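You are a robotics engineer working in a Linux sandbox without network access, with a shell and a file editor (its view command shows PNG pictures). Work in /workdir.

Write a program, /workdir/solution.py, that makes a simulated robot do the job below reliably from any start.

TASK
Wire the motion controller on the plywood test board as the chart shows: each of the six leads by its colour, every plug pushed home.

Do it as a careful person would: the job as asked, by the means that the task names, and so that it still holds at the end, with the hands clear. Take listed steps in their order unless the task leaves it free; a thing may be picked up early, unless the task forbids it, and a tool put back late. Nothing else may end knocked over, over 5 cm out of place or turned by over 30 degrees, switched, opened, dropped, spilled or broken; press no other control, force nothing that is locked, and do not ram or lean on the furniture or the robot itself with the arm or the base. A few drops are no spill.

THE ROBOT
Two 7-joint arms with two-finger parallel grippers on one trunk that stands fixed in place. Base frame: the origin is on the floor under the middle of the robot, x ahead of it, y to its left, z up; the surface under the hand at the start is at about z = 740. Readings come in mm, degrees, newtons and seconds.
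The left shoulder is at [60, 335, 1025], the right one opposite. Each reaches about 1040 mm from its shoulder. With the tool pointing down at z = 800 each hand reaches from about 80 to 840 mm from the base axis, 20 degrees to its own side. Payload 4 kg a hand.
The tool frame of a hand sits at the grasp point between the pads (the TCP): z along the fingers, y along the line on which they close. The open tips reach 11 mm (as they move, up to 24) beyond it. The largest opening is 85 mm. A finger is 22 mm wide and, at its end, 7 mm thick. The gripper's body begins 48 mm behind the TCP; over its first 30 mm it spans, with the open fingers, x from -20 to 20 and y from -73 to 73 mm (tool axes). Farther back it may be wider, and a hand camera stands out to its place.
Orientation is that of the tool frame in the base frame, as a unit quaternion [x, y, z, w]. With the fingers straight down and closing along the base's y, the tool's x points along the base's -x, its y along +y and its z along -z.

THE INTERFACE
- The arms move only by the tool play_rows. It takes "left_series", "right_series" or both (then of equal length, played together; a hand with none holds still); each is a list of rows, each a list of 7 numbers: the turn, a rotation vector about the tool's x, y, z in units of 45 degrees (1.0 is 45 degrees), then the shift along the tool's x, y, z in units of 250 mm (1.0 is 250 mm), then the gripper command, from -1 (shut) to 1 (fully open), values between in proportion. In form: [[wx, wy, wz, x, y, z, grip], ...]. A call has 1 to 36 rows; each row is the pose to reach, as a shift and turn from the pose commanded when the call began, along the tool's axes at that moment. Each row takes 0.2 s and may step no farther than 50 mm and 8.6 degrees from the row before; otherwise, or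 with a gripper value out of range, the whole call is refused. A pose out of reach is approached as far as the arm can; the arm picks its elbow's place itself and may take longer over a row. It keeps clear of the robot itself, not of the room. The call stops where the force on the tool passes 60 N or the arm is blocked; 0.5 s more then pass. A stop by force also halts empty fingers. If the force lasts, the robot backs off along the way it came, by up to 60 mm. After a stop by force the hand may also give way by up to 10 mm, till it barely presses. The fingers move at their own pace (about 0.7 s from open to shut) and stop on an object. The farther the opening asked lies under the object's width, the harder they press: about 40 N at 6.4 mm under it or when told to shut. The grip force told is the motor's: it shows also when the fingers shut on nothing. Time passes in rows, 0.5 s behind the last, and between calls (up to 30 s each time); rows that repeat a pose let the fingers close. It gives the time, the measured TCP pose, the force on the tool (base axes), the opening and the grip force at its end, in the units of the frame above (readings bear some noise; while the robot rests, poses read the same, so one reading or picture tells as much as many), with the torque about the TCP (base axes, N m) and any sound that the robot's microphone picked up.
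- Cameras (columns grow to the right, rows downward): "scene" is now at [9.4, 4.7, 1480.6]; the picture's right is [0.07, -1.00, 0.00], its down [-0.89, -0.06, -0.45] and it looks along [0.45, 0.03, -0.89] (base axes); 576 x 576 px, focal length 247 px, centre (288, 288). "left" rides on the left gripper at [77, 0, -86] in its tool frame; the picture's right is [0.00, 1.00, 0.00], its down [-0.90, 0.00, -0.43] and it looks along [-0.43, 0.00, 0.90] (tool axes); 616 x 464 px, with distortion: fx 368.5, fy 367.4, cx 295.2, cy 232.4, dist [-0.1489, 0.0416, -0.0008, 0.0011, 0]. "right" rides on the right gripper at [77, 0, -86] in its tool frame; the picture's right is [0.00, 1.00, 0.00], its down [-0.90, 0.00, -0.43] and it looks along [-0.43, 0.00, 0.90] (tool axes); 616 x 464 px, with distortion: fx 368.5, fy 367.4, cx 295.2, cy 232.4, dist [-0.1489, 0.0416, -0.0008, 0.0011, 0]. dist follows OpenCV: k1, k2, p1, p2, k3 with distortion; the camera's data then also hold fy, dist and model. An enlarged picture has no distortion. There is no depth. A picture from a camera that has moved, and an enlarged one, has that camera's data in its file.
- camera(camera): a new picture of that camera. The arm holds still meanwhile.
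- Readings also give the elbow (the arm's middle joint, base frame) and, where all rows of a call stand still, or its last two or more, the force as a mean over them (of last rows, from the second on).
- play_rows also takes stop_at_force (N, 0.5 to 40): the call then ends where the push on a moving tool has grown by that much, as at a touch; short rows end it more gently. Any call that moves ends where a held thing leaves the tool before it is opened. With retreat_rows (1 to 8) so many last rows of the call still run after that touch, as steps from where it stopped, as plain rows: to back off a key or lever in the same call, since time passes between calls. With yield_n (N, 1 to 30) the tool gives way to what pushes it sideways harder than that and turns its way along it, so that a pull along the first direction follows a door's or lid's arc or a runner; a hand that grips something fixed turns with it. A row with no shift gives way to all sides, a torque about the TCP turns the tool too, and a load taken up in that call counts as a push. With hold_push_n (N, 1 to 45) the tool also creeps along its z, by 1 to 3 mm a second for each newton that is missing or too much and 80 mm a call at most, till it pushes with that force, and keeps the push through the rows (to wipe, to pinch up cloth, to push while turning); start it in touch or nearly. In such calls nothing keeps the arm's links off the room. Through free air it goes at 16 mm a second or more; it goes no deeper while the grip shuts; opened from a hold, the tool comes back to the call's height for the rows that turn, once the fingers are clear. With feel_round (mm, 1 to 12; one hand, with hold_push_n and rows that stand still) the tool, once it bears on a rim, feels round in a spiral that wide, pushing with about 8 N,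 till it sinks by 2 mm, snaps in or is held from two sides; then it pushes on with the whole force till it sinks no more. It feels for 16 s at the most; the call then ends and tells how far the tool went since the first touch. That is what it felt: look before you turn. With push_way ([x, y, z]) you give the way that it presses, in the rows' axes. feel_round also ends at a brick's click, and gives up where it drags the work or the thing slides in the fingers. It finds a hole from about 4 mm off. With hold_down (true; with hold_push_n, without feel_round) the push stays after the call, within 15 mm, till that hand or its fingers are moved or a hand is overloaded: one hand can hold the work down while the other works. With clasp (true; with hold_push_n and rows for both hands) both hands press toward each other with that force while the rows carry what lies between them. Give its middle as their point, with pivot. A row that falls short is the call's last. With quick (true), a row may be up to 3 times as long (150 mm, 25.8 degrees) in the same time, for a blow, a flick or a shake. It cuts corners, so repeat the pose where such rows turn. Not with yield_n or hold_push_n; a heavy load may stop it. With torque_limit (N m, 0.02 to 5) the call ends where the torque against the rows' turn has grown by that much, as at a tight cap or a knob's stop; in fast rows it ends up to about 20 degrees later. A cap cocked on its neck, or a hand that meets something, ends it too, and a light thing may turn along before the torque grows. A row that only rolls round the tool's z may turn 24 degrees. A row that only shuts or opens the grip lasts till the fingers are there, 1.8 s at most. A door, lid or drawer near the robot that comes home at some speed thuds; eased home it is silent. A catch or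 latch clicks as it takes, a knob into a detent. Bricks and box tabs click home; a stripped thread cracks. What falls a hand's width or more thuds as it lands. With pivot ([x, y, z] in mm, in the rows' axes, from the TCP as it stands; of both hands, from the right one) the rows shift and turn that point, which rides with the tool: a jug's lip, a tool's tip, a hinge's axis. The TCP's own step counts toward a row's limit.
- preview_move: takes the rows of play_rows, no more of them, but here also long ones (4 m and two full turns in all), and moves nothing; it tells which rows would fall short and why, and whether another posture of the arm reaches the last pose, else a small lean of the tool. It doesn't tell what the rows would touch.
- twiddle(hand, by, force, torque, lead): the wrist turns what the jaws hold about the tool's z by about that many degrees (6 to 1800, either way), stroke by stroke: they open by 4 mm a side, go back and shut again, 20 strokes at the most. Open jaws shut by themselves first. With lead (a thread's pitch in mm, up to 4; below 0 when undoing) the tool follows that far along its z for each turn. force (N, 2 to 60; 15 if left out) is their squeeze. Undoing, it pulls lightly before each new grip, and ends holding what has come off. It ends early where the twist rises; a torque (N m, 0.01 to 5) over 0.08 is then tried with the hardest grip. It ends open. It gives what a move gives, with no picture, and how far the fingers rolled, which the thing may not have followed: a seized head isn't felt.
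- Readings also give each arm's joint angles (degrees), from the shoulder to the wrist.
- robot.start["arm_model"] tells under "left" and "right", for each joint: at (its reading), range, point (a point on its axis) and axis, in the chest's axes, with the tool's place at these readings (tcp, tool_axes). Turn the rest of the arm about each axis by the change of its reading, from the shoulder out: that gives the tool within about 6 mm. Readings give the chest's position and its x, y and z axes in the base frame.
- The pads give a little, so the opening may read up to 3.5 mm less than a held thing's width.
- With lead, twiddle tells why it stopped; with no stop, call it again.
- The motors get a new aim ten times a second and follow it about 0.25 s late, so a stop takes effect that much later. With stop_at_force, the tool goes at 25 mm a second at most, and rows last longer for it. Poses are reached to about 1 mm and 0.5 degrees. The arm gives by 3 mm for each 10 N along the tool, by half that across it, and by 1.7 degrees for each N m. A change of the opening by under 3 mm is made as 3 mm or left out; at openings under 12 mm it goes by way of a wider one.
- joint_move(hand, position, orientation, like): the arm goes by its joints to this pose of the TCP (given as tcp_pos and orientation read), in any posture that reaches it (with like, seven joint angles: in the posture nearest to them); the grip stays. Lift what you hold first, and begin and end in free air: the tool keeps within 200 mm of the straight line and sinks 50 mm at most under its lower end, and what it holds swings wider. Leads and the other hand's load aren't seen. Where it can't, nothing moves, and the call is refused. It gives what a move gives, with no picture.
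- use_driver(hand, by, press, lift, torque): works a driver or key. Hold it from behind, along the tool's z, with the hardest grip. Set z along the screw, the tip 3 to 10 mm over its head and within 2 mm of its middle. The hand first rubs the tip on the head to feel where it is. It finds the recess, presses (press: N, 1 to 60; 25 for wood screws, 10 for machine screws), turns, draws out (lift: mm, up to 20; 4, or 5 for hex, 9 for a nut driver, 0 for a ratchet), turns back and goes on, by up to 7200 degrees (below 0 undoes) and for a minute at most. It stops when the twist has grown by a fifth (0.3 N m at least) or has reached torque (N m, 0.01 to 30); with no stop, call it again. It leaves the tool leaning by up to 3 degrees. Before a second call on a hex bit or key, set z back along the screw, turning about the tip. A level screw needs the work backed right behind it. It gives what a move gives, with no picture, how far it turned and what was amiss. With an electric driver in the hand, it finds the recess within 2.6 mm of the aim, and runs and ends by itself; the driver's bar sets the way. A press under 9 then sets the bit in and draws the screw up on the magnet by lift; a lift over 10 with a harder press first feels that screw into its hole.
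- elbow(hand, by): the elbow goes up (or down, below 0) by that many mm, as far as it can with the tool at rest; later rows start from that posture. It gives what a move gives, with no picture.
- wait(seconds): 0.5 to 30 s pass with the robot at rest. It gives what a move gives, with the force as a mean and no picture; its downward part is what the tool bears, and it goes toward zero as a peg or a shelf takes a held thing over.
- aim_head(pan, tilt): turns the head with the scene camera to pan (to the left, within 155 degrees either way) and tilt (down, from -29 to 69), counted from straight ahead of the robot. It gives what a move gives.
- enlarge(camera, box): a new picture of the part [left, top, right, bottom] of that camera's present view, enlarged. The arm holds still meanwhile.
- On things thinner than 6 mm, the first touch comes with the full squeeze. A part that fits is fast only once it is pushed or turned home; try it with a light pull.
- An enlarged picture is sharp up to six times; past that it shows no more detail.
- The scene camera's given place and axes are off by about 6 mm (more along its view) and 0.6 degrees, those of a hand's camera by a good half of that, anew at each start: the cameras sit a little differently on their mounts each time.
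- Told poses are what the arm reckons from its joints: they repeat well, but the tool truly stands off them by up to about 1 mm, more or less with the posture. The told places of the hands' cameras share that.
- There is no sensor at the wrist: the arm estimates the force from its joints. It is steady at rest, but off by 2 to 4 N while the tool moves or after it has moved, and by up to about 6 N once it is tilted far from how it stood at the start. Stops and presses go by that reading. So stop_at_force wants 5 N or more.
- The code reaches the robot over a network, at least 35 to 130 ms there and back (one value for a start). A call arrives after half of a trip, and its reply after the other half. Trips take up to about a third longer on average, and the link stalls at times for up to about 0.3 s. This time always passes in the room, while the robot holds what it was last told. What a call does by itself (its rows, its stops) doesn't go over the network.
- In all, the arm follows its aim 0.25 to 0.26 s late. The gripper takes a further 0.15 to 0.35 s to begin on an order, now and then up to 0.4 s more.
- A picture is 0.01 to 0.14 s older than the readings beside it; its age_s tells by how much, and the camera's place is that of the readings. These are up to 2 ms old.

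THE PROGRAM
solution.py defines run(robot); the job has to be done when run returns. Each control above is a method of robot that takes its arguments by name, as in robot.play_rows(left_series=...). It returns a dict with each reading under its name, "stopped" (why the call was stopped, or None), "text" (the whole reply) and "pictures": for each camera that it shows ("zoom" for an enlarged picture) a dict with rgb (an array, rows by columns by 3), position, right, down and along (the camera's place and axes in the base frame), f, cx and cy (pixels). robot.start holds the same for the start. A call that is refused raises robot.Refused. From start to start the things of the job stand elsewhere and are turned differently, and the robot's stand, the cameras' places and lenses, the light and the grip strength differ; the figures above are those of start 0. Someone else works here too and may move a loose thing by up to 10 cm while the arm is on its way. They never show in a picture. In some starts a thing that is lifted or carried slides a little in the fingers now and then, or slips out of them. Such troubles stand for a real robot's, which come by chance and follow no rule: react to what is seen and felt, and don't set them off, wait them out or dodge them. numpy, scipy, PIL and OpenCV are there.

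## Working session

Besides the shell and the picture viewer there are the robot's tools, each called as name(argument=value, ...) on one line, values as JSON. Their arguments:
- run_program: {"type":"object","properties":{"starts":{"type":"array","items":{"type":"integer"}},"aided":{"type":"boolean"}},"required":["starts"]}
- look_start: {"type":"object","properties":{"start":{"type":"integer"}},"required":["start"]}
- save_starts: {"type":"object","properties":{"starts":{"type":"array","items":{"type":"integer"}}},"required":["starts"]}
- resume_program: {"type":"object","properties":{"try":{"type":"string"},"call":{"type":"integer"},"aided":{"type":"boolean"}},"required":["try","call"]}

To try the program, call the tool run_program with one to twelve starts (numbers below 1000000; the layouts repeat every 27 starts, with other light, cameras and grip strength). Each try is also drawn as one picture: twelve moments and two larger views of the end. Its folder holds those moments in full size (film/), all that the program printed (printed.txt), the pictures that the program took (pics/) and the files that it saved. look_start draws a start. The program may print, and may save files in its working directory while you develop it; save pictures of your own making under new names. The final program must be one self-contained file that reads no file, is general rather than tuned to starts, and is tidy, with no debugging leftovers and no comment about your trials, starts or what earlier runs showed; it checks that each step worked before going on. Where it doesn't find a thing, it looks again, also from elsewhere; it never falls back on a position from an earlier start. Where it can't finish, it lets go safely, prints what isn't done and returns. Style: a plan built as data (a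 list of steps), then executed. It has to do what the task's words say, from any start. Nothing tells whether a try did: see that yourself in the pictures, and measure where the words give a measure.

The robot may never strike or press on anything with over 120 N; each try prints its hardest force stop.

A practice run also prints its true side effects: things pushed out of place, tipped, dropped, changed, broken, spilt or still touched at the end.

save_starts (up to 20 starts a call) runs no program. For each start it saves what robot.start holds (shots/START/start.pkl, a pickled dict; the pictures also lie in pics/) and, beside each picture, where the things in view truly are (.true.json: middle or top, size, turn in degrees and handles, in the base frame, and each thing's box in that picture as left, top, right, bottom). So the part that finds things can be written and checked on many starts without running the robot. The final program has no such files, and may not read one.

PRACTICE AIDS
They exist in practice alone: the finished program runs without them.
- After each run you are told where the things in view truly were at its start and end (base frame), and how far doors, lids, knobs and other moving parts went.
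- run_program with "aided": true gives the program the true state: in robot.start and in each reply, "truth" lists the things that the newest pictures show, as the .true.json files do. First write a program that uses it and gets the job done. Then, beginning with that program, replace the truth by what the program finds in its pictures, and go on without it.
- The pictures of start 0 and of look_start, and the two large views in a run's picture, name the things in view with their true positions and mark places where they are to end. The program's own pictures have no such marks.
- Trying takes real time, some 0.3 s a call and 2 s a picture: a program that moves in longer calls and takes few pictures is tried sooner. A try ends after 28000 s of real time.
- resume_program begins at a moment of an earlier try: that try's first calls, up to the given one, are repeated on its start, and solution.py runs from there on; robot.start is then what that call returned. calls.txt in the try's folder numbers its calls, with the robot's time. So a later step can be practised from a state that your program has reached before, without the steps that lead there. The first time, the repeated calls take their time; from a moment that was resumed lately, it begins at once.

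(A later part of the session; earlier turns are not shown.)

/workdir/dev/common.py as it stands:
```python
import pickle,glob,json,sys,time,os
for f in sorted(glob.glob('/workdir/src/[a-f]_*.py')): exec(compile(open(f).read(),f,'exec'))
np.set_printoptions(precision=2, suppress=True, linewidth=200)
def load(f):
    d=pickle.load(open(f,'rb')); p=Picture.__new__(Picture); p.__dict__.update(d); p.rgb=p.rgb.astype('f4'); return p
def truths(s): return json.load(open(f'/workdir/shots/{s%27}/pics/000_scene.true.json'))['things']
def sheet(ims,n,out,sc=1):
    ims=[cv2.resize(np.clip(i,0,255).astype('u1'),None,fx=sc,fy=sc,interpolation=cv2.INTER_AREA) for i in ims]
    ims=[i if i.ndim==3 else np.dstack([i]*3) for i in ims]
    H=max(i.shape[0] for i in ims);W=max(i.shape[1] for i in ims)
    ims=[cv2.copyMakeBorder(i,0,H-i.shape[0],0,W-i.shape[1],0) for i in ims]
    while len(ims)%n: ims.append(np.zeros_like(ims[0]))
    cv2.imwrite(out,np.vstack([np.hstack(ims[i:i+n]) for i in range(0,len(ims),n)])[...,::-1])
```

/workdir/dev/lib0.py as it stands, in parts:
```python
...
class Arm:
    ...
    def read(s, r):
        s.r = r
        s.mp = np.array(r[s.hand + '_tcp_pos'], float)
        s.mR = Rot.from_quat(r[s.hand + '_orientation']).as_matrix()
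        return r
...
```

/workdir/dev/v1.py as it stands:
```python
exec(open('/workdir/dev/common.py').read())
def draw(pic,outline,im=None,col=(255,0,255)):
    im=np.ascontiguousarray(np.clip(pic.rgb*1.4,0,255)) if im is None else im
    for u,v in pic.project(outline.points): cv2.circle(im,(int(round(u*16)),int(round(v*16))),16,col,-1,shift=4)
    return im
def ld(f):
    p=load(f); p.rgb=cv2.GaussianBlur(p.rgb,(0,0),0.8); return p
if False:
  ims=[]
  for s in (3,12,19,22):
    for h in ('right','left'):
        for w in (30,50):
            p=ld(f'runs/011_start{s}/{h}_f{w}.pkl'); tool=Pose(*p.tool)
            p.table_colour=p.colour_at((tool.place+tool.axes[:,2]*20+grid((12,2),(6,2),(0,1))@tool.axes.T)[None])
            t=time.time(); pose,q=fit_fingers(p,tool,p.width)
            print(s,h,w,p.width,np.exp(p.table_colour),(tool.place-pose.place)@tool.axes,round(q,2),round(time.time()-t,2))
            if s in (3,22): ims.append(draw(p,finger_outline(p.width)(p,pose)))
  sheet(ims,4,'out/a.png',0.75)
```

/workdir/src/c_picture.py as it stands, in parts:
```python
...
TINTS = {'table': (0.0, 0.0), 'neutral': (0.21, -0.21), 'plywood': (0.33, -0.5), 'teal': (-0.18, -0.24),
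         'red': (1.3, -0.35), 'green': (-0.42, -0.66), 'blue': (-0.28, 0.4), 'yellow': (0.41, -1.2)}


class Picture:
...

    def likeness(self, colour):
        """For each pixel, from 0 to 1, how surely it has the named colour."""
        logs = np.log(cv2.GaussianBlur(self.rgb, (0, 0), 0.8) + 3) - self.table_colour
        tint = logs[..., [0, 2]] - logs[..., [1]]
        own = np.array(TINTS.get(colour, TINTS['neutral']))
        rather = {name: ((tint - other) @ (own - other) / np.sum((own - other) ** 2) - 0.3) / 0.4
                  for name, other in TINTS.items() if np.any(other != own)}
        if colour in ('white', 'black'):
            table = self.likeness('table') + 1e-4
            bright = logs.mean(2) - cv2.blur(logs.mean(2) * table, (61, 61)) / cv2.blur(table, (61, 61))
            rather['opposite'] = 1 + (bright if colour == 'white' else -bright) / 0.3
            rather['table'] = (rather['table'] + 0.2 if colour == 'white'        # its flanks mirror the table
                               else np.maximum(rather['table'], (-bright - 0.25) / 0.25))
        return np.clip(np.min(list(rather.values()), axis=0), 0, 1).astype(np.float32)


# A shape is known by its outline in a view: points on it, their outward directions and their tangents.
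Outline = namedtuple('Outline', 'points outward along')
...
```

resume_program(try="015_start5", call=98, aided=true)

```text
start 5: the program ran to its end; ended at 210 s after 37 calls; force stops 0; side effects: cw limit lead is still touched; picture: runs/016_start5/film.png
truly, at the start (base frame, mm): red lead middle [650.0, -283.0, 744.0]; red plug middle [593.0, -197.0, 747.0], turned 6.0 degrees; red plug middle [619.0, -182.0, 748.0], turned -59.0 degrees; green lead middle [761.0, 384.0, 743.0]; green plug middle [777.0, 280.0, 747.0], turned -65.0 degrees; green plug middle [814.0, 294.0, 747.0], turned -62.0 degrees; blue lead middle [438.0, -245.0, 743.0]; blue plug middle [433.0, -140.0, 747.0], turned -95.0 degrees; blue plug middle [472.0, -146.0, 747.0], turned -88.0 degrees; yellow lead middle [407.0, 313.0, 743.0]; yellow plug middle [430.0, 210.0, 746.0], turned -62.0 degrees; yellow plug middle [466.0, 226.0, 746.0], turned -53.0 degrees; white lead middle [689.0, -257.0, 743.0]; white plug middle [670.0, -148.0, 746.0], turned -32.0 degrees; white plug middle [713.0, -161.0, 746.0], turned -90.0 degrees; black lead middle [598.0, 447.0, 743.0]
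truly, at the end (base frame, mm): red lead middle [650.0, -283.0, 744.0]; red plug middle [593.0, -197.0, 747.0], turned 6.0 degrees; red plug middle [619.0, -182.0, 748.0], turned -59.0 degrees; green lead middle [761.0, 384.0, 743.0]; green plug middle [777.0, 280.0, 747.0], turned -65.0 degrees; green plug middle [814.0, 294.0, 747.0], turned -62.0 degrees; blue lead middle [438.0, -245.0, 743.0]; blue plug middle [433.0, -140.0, 747.0], turned -95.0 degrees; blue plug middle [472.0, -146.0, 747.0], turned -88.0 degrees; yellow lead middle [588.0, 49.0, 910.0]; yellow plug middle [667.0, -17.0, 792.0], turned 30.0 degrees; yellow plug middle [522.0, 101.0, 854.0], turned -171.0 degrees; white lead middle [689.0, -257.0, 743.0]; white plug middle [670.0, -148.0, 746.0], turned -32.0 degrees; white plug middle [713.0, -161.0, 746.0], turned -90.0 degrees; black lead middle [598.0, 447.0, 743.0]
0 [('left', array([661.1,  -4.3, 806. ]), 13.3, array([1.1, 1.3, 0.2])), ('right', array([547.7,  54.1, 810.5]), 13.3, array([-0.3, -0.6, -0.6]))]
1 [('left', array([624.2,  59.6, 894.4]), 28.4, array([ 11.4, -10.5, -29.4])), ('right', array([547.6,  54.9, 818.6]), 12.8, array([-5. , -4.2, 12.2]))]
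2 [('left', array([624.2,  63.4, 910.6]), 29.6, array([ 0.2,  0.2, -2.7])), ('right', array([548.9,  58.8, 827.6]), 29.9, array([ 0. , -0.4, -0.9]))]
[]
3 [('left', array([624. ,  63.3, 910.5]), 29.9, array([-0.3,  0.2, -2.3])), ('right', array([531.3,  59.3, 852. ]), 29.9, array([-1.1, -0.4,  0.3]))]
[]
4 [('left', array([624. ,  63.4, 910.4]), 29.9, array([-0.3,  0.2, -1.8])), ('right', array([512.3,  59.8, 875.3]), 29.9, array([-0.9, -1.1, -0.8]))]
[]
5 [('left', array([624.1,  63.4, 910.4]), 29.9, array([-0.3,  0.3, -1.9])), ('right', array([494.3,  59.4, 899.5]), 29.9, array([ 0.7, -0.6, -0.9]))]
[]
6 [('left', array([624. ,  63.4, 910.5]), 29.9, array([-0.5,  0.4, -2. ])), ('right', array([476.4,  60.3, 923.3]), 29.9, array([ 0.5, -0.2, -1. ]))]
```

```bash
cd /workdir && python3 - <<'EOF'
exec(open('dev/common.py').read())
ims=[cv2.imread(f'runs/016_start5/x_{t}_{c}.png')[...,::-1].astype('f4')*1.3 for t in '012' for c in ('scene','left','right')]
sheet(ims,3,'out/a.png',0.95)
EOF
```

```text
(no output)
```

View /workdir/out/a.png

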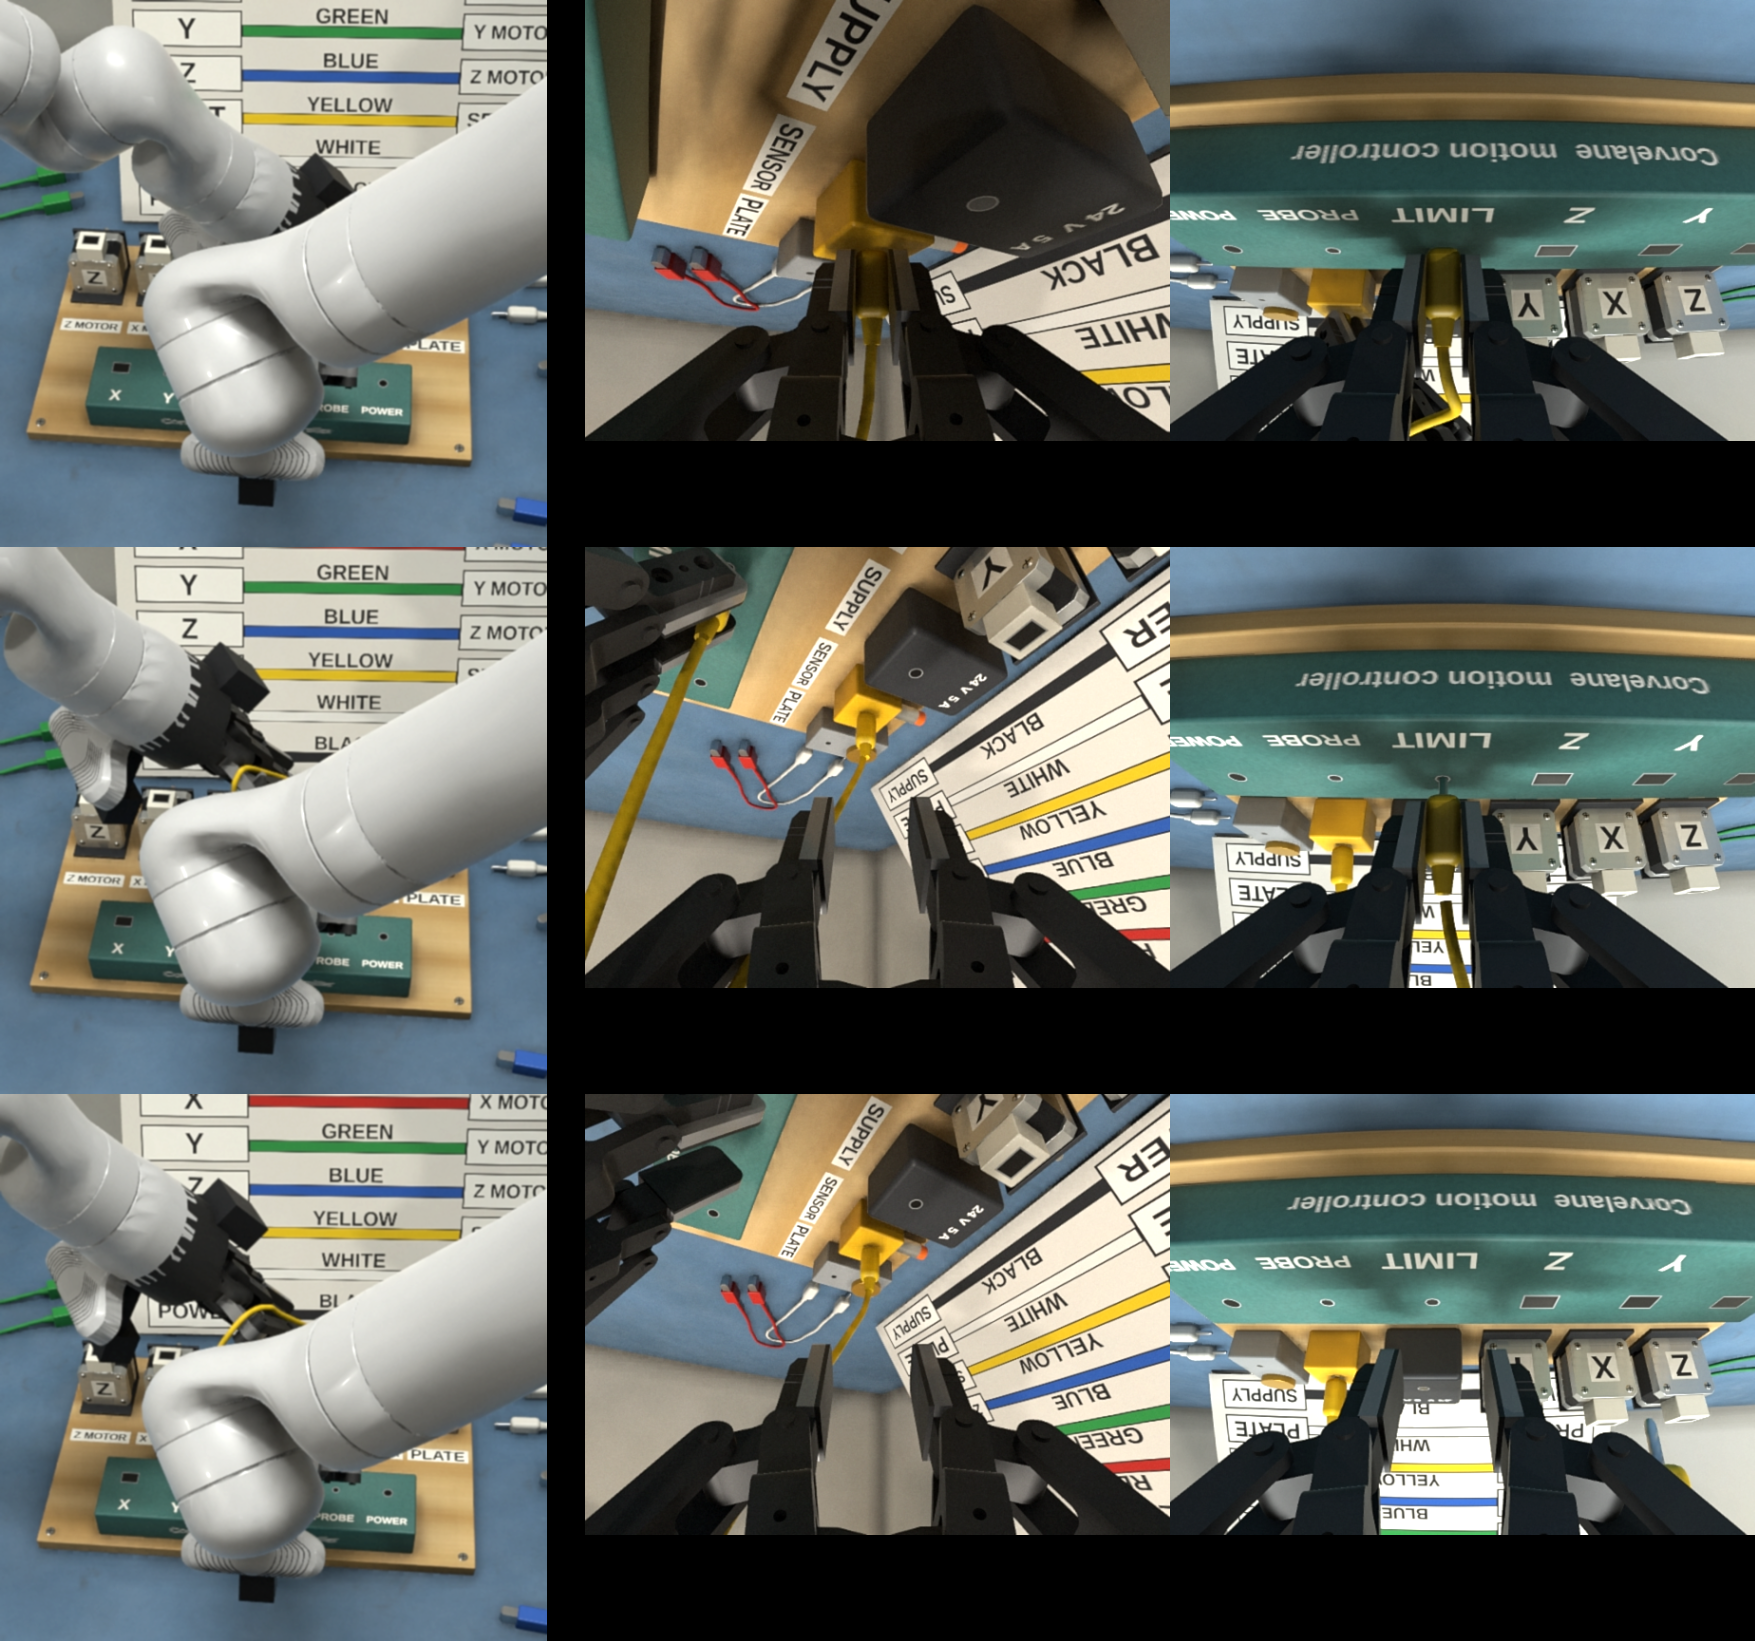

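```bash
cd /workdir && grep -h "EXPERIMENT\|spot_hanging\|fit_plug\|reach_for_hanging [lr]" runs/015_start{9,12,19,22,2}/log.txt | cut -c1-170 | head -90
```

```text
   0.0 EXPERIMENT ('white', 'black', 'red') 62
  71.9 > reach_for_hanging right left white
  97.5     spot_hanging [11, 12] q 1.00 d [-8.3 10.7  0.1] tilt [-1.9  1.2] 2 yaw 98 ERR [-0.2 -0.3 -0.7] yaw -79.0 tilt 3
 101.6     fit_plug [11, 12, 13, 14] q 0.97 d [-0.1 -0.7 -0.1] tilt [-2.5  1.3] 3 yaw 102 ERR [-0.3 -0.9 -0.9] yaw -79.0 tilt 3
 120.7 > reach_for_hanging left right white
 144.1     spot_hanging [19, 20] q 1.00 d [-2.7 -3.7 -1.2] tilt [9.2 2.9] 10 yaw -178 ERR [ 1.7  1.2 -0.1] yaw 94.0 tilt 10
 148.4     fit_plug [19, 20, 21, 22] q 0.88 d [-1.1  0.   0.8] tilt [9.5 1.5] 10 yaw -175 ERR [0.3 1.1 0.6] yaw 94.0 tilt 10
 254.4 > reach_for_hanging left right black
 282.8     spot_hanging [41, 42] q 0.88 d [ -5.6 -10.8 -13.5] tilt [ 0.8 -2. ] 2 yaw 131
 288.1     fit_plug [41, 42, 43, 44] q 0.43 d [ 1.5  3.3 -2.3] tilt [1.9 0.4] 2 yaw -153
 301.0     spot_hanging [46, 47] q 0.88 d [ 1.3  2.3 -2.1] tilt [1.3 2.5] 3 yaw -155
 305.9     fit_plug [46, 47, 48, 49] q 0.52 d [-1.   0.2  1. ] tilt [0.8 3. ] 3 yaw -153
 319.4     spot_hanging [51, 52] q 0.90 d [ 2.7  2.1 -2.5] tilt [1.3 5.1] 5 yaw -165
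 324.1     fit_plug [51, 52, 53, 54] q 0.63 d [-2.4  0.3  2.4] tilt [2.6 1.8] 3 yaw -163
 348.6 > reach_for_hanging right left black
 360.4     spot_hanging [59, 60] q 1.00 d [ -2.4  26.7 -25.7] tilt [10.6  2.3] 11 yaw 99
 373.5     spot_hanging [62, 63] q 1.00 d [ 0.3 -0.5  0.3] tilt [6.9 7.7] 10 yaw 67
 380.9     fit_plug [62, 63, 64, 65] q 0.81 d [-0.1 -0.3 -0. ] tilt [7.7 7.2] 10 yaw 50
 399.9     spot_hanging [68, 69] q 0.99 d [ 0.7 -1.2 -1.1] tilt [3.4 9.7] 10 yaw 78
 405.4     fit_plug [68, 69, 70, 71] q 0.78 d [-0.5 -0.9 -0.5] tilt [4.2 9.5] 10 yaw 66
 425.4     spot_hanging [74, 75] q 1.00 d [-0.9 -0.6  0.3] tilt [8.2 6.3] 10 yaw 143
 434.2     fit_plug [74, 75, 76, 77] q 0.80 d [-0.2 -0.7 -0. ] tilt [8.8 6.3] 11 yaw 44
 513.7 > reach_for_hanging right left red
 554.1     spot_hanging [97, 98] q 0.79 d [-1.   7.4 -5. ] tilt [-0.6  0.9] 1 yaw 110 ERR [-0.1  1.2 -1.8] yaw -72.0 tilt 3
 559.2     fit_plug [97, 98, 99, 100] q 0.85 d [ 0.1 -1.7  0.8] tilt [-2.2  0.9] 2 yaw 108 ERR [-0.  -0.2 -1. ] yaw -72.0 tilt 3
 579.1 > reach_for_hanging left right red
 601.7     spot_hanging [105, 106] q 1.00 d [ -1.5  -4.1 -11.5] tilt [10.3 -2.4] 11 yaw -163 ERR [ 1.9  0.6 -0.5] yaw 111.0 tilt 11
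 606.5     fit_plug [105, 106, 107, 108] q 0.93 d [-2.   0.5  1.2] tilt [10.4 -1.2] 10 yaw -160 ERR [0.1 1.1 0.7] yaw 111.0 tilt 11
   0.0 EXPERIMENT ('white', 'black', 'red') 48
  69.5 > reach_for_hanging right left white
  89.1     spot_hanging [9, 10] q 1.00 d [-3.3  5.8  3.5] tilt [-3.7  1.4] 4 yaw 98 ERR [-1.  -1.8  0. ] yaw -85.0 tilt 3
  93.0     fit_plug [9, 10, 11, 12] q 0.94 d [-0.3  0.5  0.1] tilt [-2.8  1.7] 3 yaw 95 ERR [-1.3 -1.4  0.1] yaw -85.0 tilt 3
 110.2 > reach_for_hanging left right white
 131.9     spot_hanging [17, 18] q 1.00 d [-5.1 -1.4 -0.9] tilt [ 9.5 -1.1] 10 yaw 179 ERR [-0.2  0.5  0.5] yaw 94.0 tilt 9
 135.7     fit_plug [17, 18, 19, 20] q 0.79 d [0.1 0.4 0.4] tilt [9.5 0.4] 10 yaw -176 ERR [0.1 0.9 0.9] yaw 94.0 tilt 9
 204.7 > reach_for_hanging left right black
 231.5     spot_hanging [35, 36] q 0.46 d [ 13.6 -11.1  -7.6] tilt [ 3.  -8.1] 9 yaw -170
 241.9     spot_hanging [38, 39] q 0.39 d [-46.3 -12.2 104.4] tilt [-16.9 -46.7] 50 yaw -169
   0.0 EXPERIMENT ('white', 'black', 'red') 35
  70.6 > reach_for_hanging right left white
  95.2     spot_hanging [11, 12] q 1.00 d [-5.4 10.1  3.4] tilt [-1.4  1.3] 2 yaw 100 ERR [ 1.7  0.4 -0.3] yaw -80.0 tilt 3
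 100.2     fit_plug [11, 12, 13, 14] q 0.95 d [-0.4 -0.3 -0. ] tilt [-1.5  1.6] 2 yaw 101 ERR [ 1.4  0.  -0.3] yaw -80.0 tilt 3
 118.2 > reach_for_hanging left right white
 142.4     spot_hanging [19, 20] q 0.97 d [-5.5 -2.9 -3.2] tilt [5.2 2.9] 6 yaw -180 ERR [-1.2  0.2 -1. ] yaw 96.0 tilt 5
 146.5     fit_plug [19, 20, 21, 22] q 0.89 d [-0.2  0.3  0.3] tilt [4.9 2. ] 5 yaw -178 ERR [-1.5  0.5 -0.6] yaw 96.0 tilt 5
 223.5 > reach_for_hanging left right black
 251.2     spot_hanging [37, 38] q 0.76 d [  8.4 -10.2  -9.9] tilt [ 1.6 -3.1] 3 yaw 177
 255.6     fit_plug [37, 38, 39, 40] q 0.51 d [-0.6  0.1  0.5] tilt [ 1.9 -1.6] 3 yaw 179
 267.8     spot_hanging [42, 43] q 0.73 d [-0.1  1.3 -0.8] tilt [ 1.9 -2.7] 3 yaw 176
 272.4     fit_plug [42, 43, 44, 45] q 0.36 d [-0.7  0.4  0.5] tilt [ 2.7 -1.4] 3 yaw 170
 284.8     spot_hanging [47, 48] q 0.74 d [ 2.   2.1 -0.2] tilt [-0.1 -6.7] 7 yaw 137
 289.3     fit_plug [47, 48, 49, 50] q 0.45 d [-3.2  1.8  1. ] tilt [ 2.9 -2. ] 3 yaw 123
 303.9     spot_hanging [52, 53] q 0.68 d [-0.5  3.3  0.6] tilt [ 2.1 -3.4] 4 yaw 176
 308.9     fit_plug [52, 53, 54, 55] q 0.40 d [-1.7  0.7  0.7] tilt [ 3.4 -1.1] 4 yaw -166
 321.6     spot_hanging [57, 58] q 0.69 d [-2.2  4.2  0.7] tilt [ 3.3 -0.9] 3 yaw -164
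 326.1     fit_plug [57, 58, 59, 60] q 0.45 d [ 0.6 -0.3  0.3] tilt [ 3.  -1.4] 3 yaw -164
   0.0 EXPERIMENT ('yellow', 'green', 'blue') 48
  72.1 > reach_for_hanging left right yellow
 100.1     spot_hanging [10, 11] q 0.96 d [-2.5 -4.9 -8.8] tilt [2.9 1. ] 3 yaw 174 ERR [2.1 0.6 0.3] yaw -99.0 tilt 3
 104.1     fit_plug [10, 11, 12, 13] q 0.88 d [ 0.4 -0.1 -0.7] tilt [3.  0.4] 3 yaw 175 ERR [ 2.4  0.5 -0.3] yaw -99.0 tilt 3
 124.4 > reach_for_hanging right left yellow
 136.9     spot_hanging [18, 19] q 0.99 d [ -1.4  26.1 -21.1] tilt [ 9.8 -6.5] 12 yaw 72 ERR [-0.2 -0.6  1.8] yaw -18.0 tilt 12
 149.9     spot_hanging [21, 22] q 1.00 d [-0.8 -0.2 -0.4] tilt [  4.9 -10.2] 11 yaw 132 ERR [-0.3 -0.   1.5] yaw -45.0 tilt 12
   0.0 EXPERIMENT ('yellow', 'green', 'blue') 35
  70.1 > reach_for_hanging left right yellow
 102.7     spot_hanging [12, 13] q 0.82 d [ 9.9 -9.7 -7.3] tilt [ 2.8 -1.4] 3 yaw -162 ERR [ 2.   1.1 -0.6] yaw -80.0 tilt 3
 108.0     fit_plug [12, 13, 14, 15] q 0.63 d [-1.2  0.9  0.9] tilt [ 3.3 -2.8] 4 yaw -168 ERR [0.5 1.9 0.2] yaw -80.0 tilt 3
 126.3 > reach_for_hanging right left yellow
 137.2     spot_hanging [20, 21] q 0.92 d [ -5.4  15.9 -14.4] tilt [ 6.3 -5.8] 9 yaw 74 ERR [-1.1 -1.1  0.2] yaw -12.0 tilt 9
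 149.6 > reach_for_hanging right left yellow
 163.0     spot_hanging [25, 26] q 0.97 d [-0.6 -0.7 -0.6] tilt [ 8.5 -5.2] 10 yaw 76 ERR [-0.2 -1.1 -0.1] yaw -12.0 tilt 9
 167.9     fit_plug [25, 26, 27, 28] q 0.69 d [1.  0.5 1.2] tilt [ 7.5 -6.3] 10 yaw 85 ERR [ 0.6 -0.4  1.1] yaw -12.0 tilt 9
 196.5     spot_hanging [35, 36] q 0.95 d [ 0.9 -0.5 -0.1] tilt [ 1.7 -8.4] 9 yaw 130 ERR [-0.3 -1.6 -0.5] yaw -44.0 tilt 9
```

```bash
cd /workdir && cat > dev/y1.py <<'EOF'
exec(open('dev/v1.py').read())
ims=[]
for s,ns in ((12,(35,36)),(19,(37,38,39,40)),(9,(41,44))):
    for n in ns:
        p=load(glob.glob(f'runs/015_start{s}/p{n:03d}_*.pkl')[0])
        like=p.likeness('black')
        ims+= [np.clip(p.rgb*1.5,0,255), like*255]
sheet(ims,4,'out/a.png',0.72)
EOF
python3 dev/y1.py
```

```text
(no output)
```

View /workdir/out/a.png

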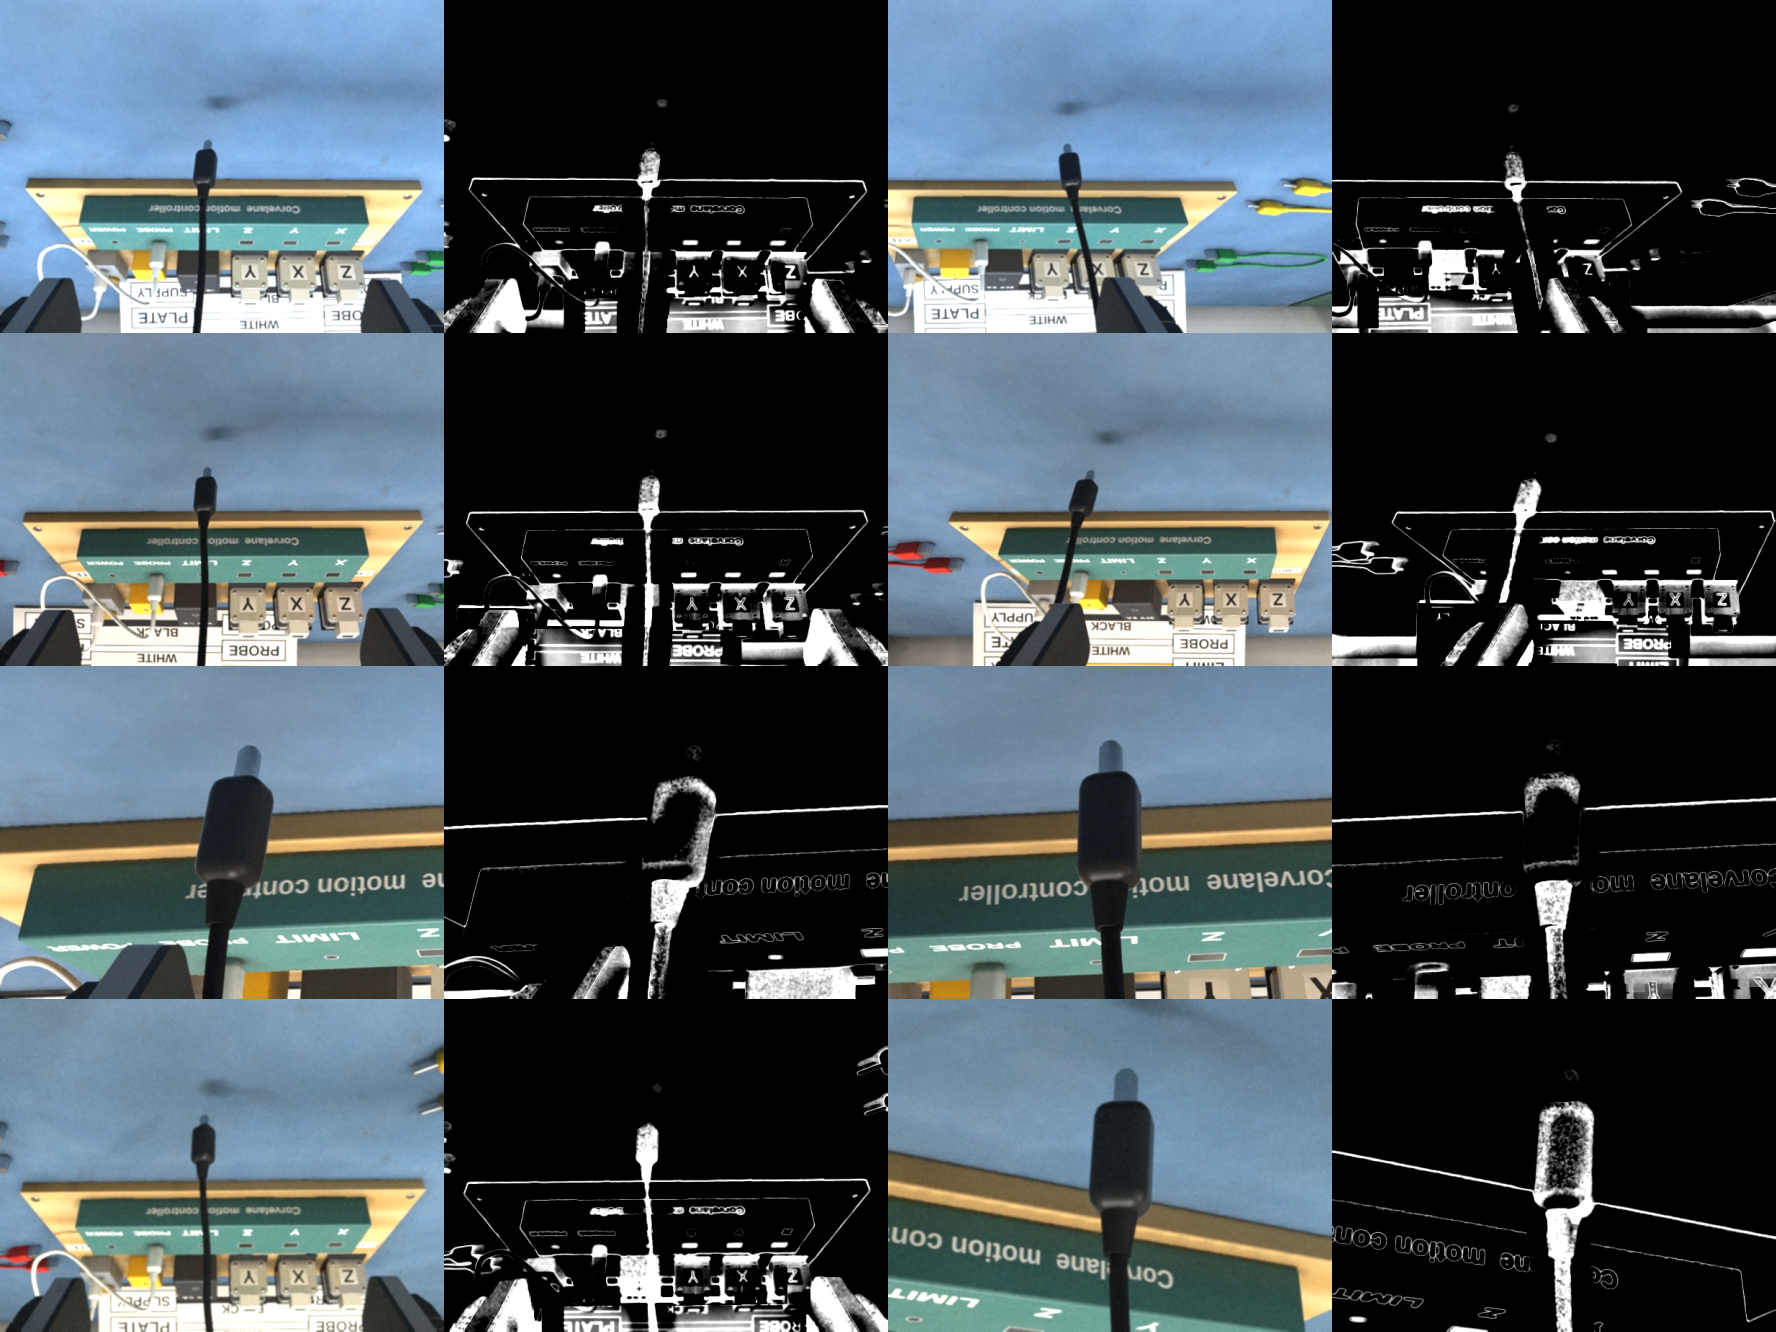

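```bash
cd /workdir && cp -r src src_v2 && python3 - <<'EOF'
import re
s=open('src/c_picture.py').read()
old=s[s.index("    def likeness(self, colour):"):s.index("# A shape is known")]
new='''    def likeness(self, colour):
        """For each pixel, from 0 to 1, how surely it has the named colour."""
        logs = np.log(cv2.GaussianBlur(self.rgb, (0, 0), 0.8) + 3) - self.table_colour
        tint, bright = logs[..., [0, 2]] - logs[..., [1]], logs.mean(2)
        own = np.array((TINTS | SHADES)[colour])
        rather = {name: ((tint - other) @ (own - other) / np.sum((own - other) ** 2) - 0.3) / 0.4
                  for name, other in TINTS.items() if name != colour and (colour not in SHADES or name != 'neutral')}
        if colour in SHADES:                  # known by its brightness against the table round about
            table = self.likeness('table') * np.clip((bright + 0.9) / 0.3, 0, 1)
            bright = bright - cv2.blur(bright * table, (61, 61)) / (cv2.blur(table, (61, 61)) + 0.01)
            rather['opposite'] = 1 + (bright if colour == 'white' else -bright) / 0.3
            rather['table'] = rather['table'] + 0.2 if colour == 'white' else (-bright - 0.25) / 0.25
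        return np.clip(np.min(list(rather.values()), axis=0), 0, 1).astype(np.float32)


'''
s=s.replace(old,new).replace("""'yellow': (0.41, -1.2)}
""","""'yellow': (0.41, -1.2)}
SHADES = {'white': (0.21, -0.21), 'black': (0.1, -0.1)}         # both mirror the table a little
""")
open('src/c_picture.py','w').write(s)
EOF
python3 dev/y1.py; cat dev/v3.py | head -40; ls runs/015_start9/*scene.pkl
```

```text
exec(open('/workdir/dev/v1.py').read().split("if __name__")[0])
def calib(s,h):
    p=ld(f'runs/011_start{s}/{h}_f30.pkl'); tool=Pose(*p.tool)
    p.table_colour=p.colour_at((tool.place+tool.axes[:,2]*20+grid((12,2),(6,2),(0,1))@tool.axes.T)[None])
    pose,q=fit_fingers(p,tool,p.width)
    return (tool.place-pose.place)@tool.axes, p.table_colour
def ldc(s,name,h,cal):
    p=ld(f'runs/011_start{s}/{name}.pkl'); p.place=p.place+p.tool[1]@cal[h][0]; p.table_colour=cal[h][1]; return p
if __name__=='__main__':
  ims=[]
  for s in (3,12,19,22):
    cal={h:calib(s,h) for h in ('right','left')}
    sc=ld(f'runs/011_start{s}/scene.pkl')
    sc.table_colour=sc.colour_at((np.array([400,50,740.])+grid((60,4),(250,4),(0,1)))[None])
    t=time.time(); B,q=spot_board(sc,740); print(s,'spot',B.place,round(q,2),round(time.time()-t,2),np.exp(sc.table_colour))
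    for name,h in (('right_s0','right'),('left_s0','left'),('left_s1','left')):
        p=ldc(s,name,h,cal); t=time.time(); b,q=fit_board([p],B)
        print('  ',name,cal[h][0],b.place,turn_vector(b.axes),round(q,2),round(time.time()-t,2))
        outline = socket_outline([(np.array(SOCKETS[name], float), lead.kind.hole) for lead in CHART for name in (lead.controller, lead.device)])
        ims.append(draw(p,outline(p,b),np.ascontiguousarray(p.rgb)))
  sheet(ims,3,'out/a.png',1)
runs/015_start9/p001_scene.pkl
runs/015_start9/p005_scene.pkl
runs/015_start9/p006_scene.pkl
runs/015_start9/p017_scene.pkl
runs/015_start9/p031_scene.pkl
runs/015_start9/p032_scene.pkl
runs/015_start9/p034_scene.pkl
runs/015_start9/p035_scene.pkl
runs/015_start9/p036_scene.pkl
runs/015_start9/p057_scene.pkl
runs/015_start9/p086_scene.pkl
runs/015_start9/p087_scene.pkl
runs/015_start9/p088_scene.pkl
runs/015_start9/p103_scene.pkl
runs/015_start9/p117_scene.pkl
```

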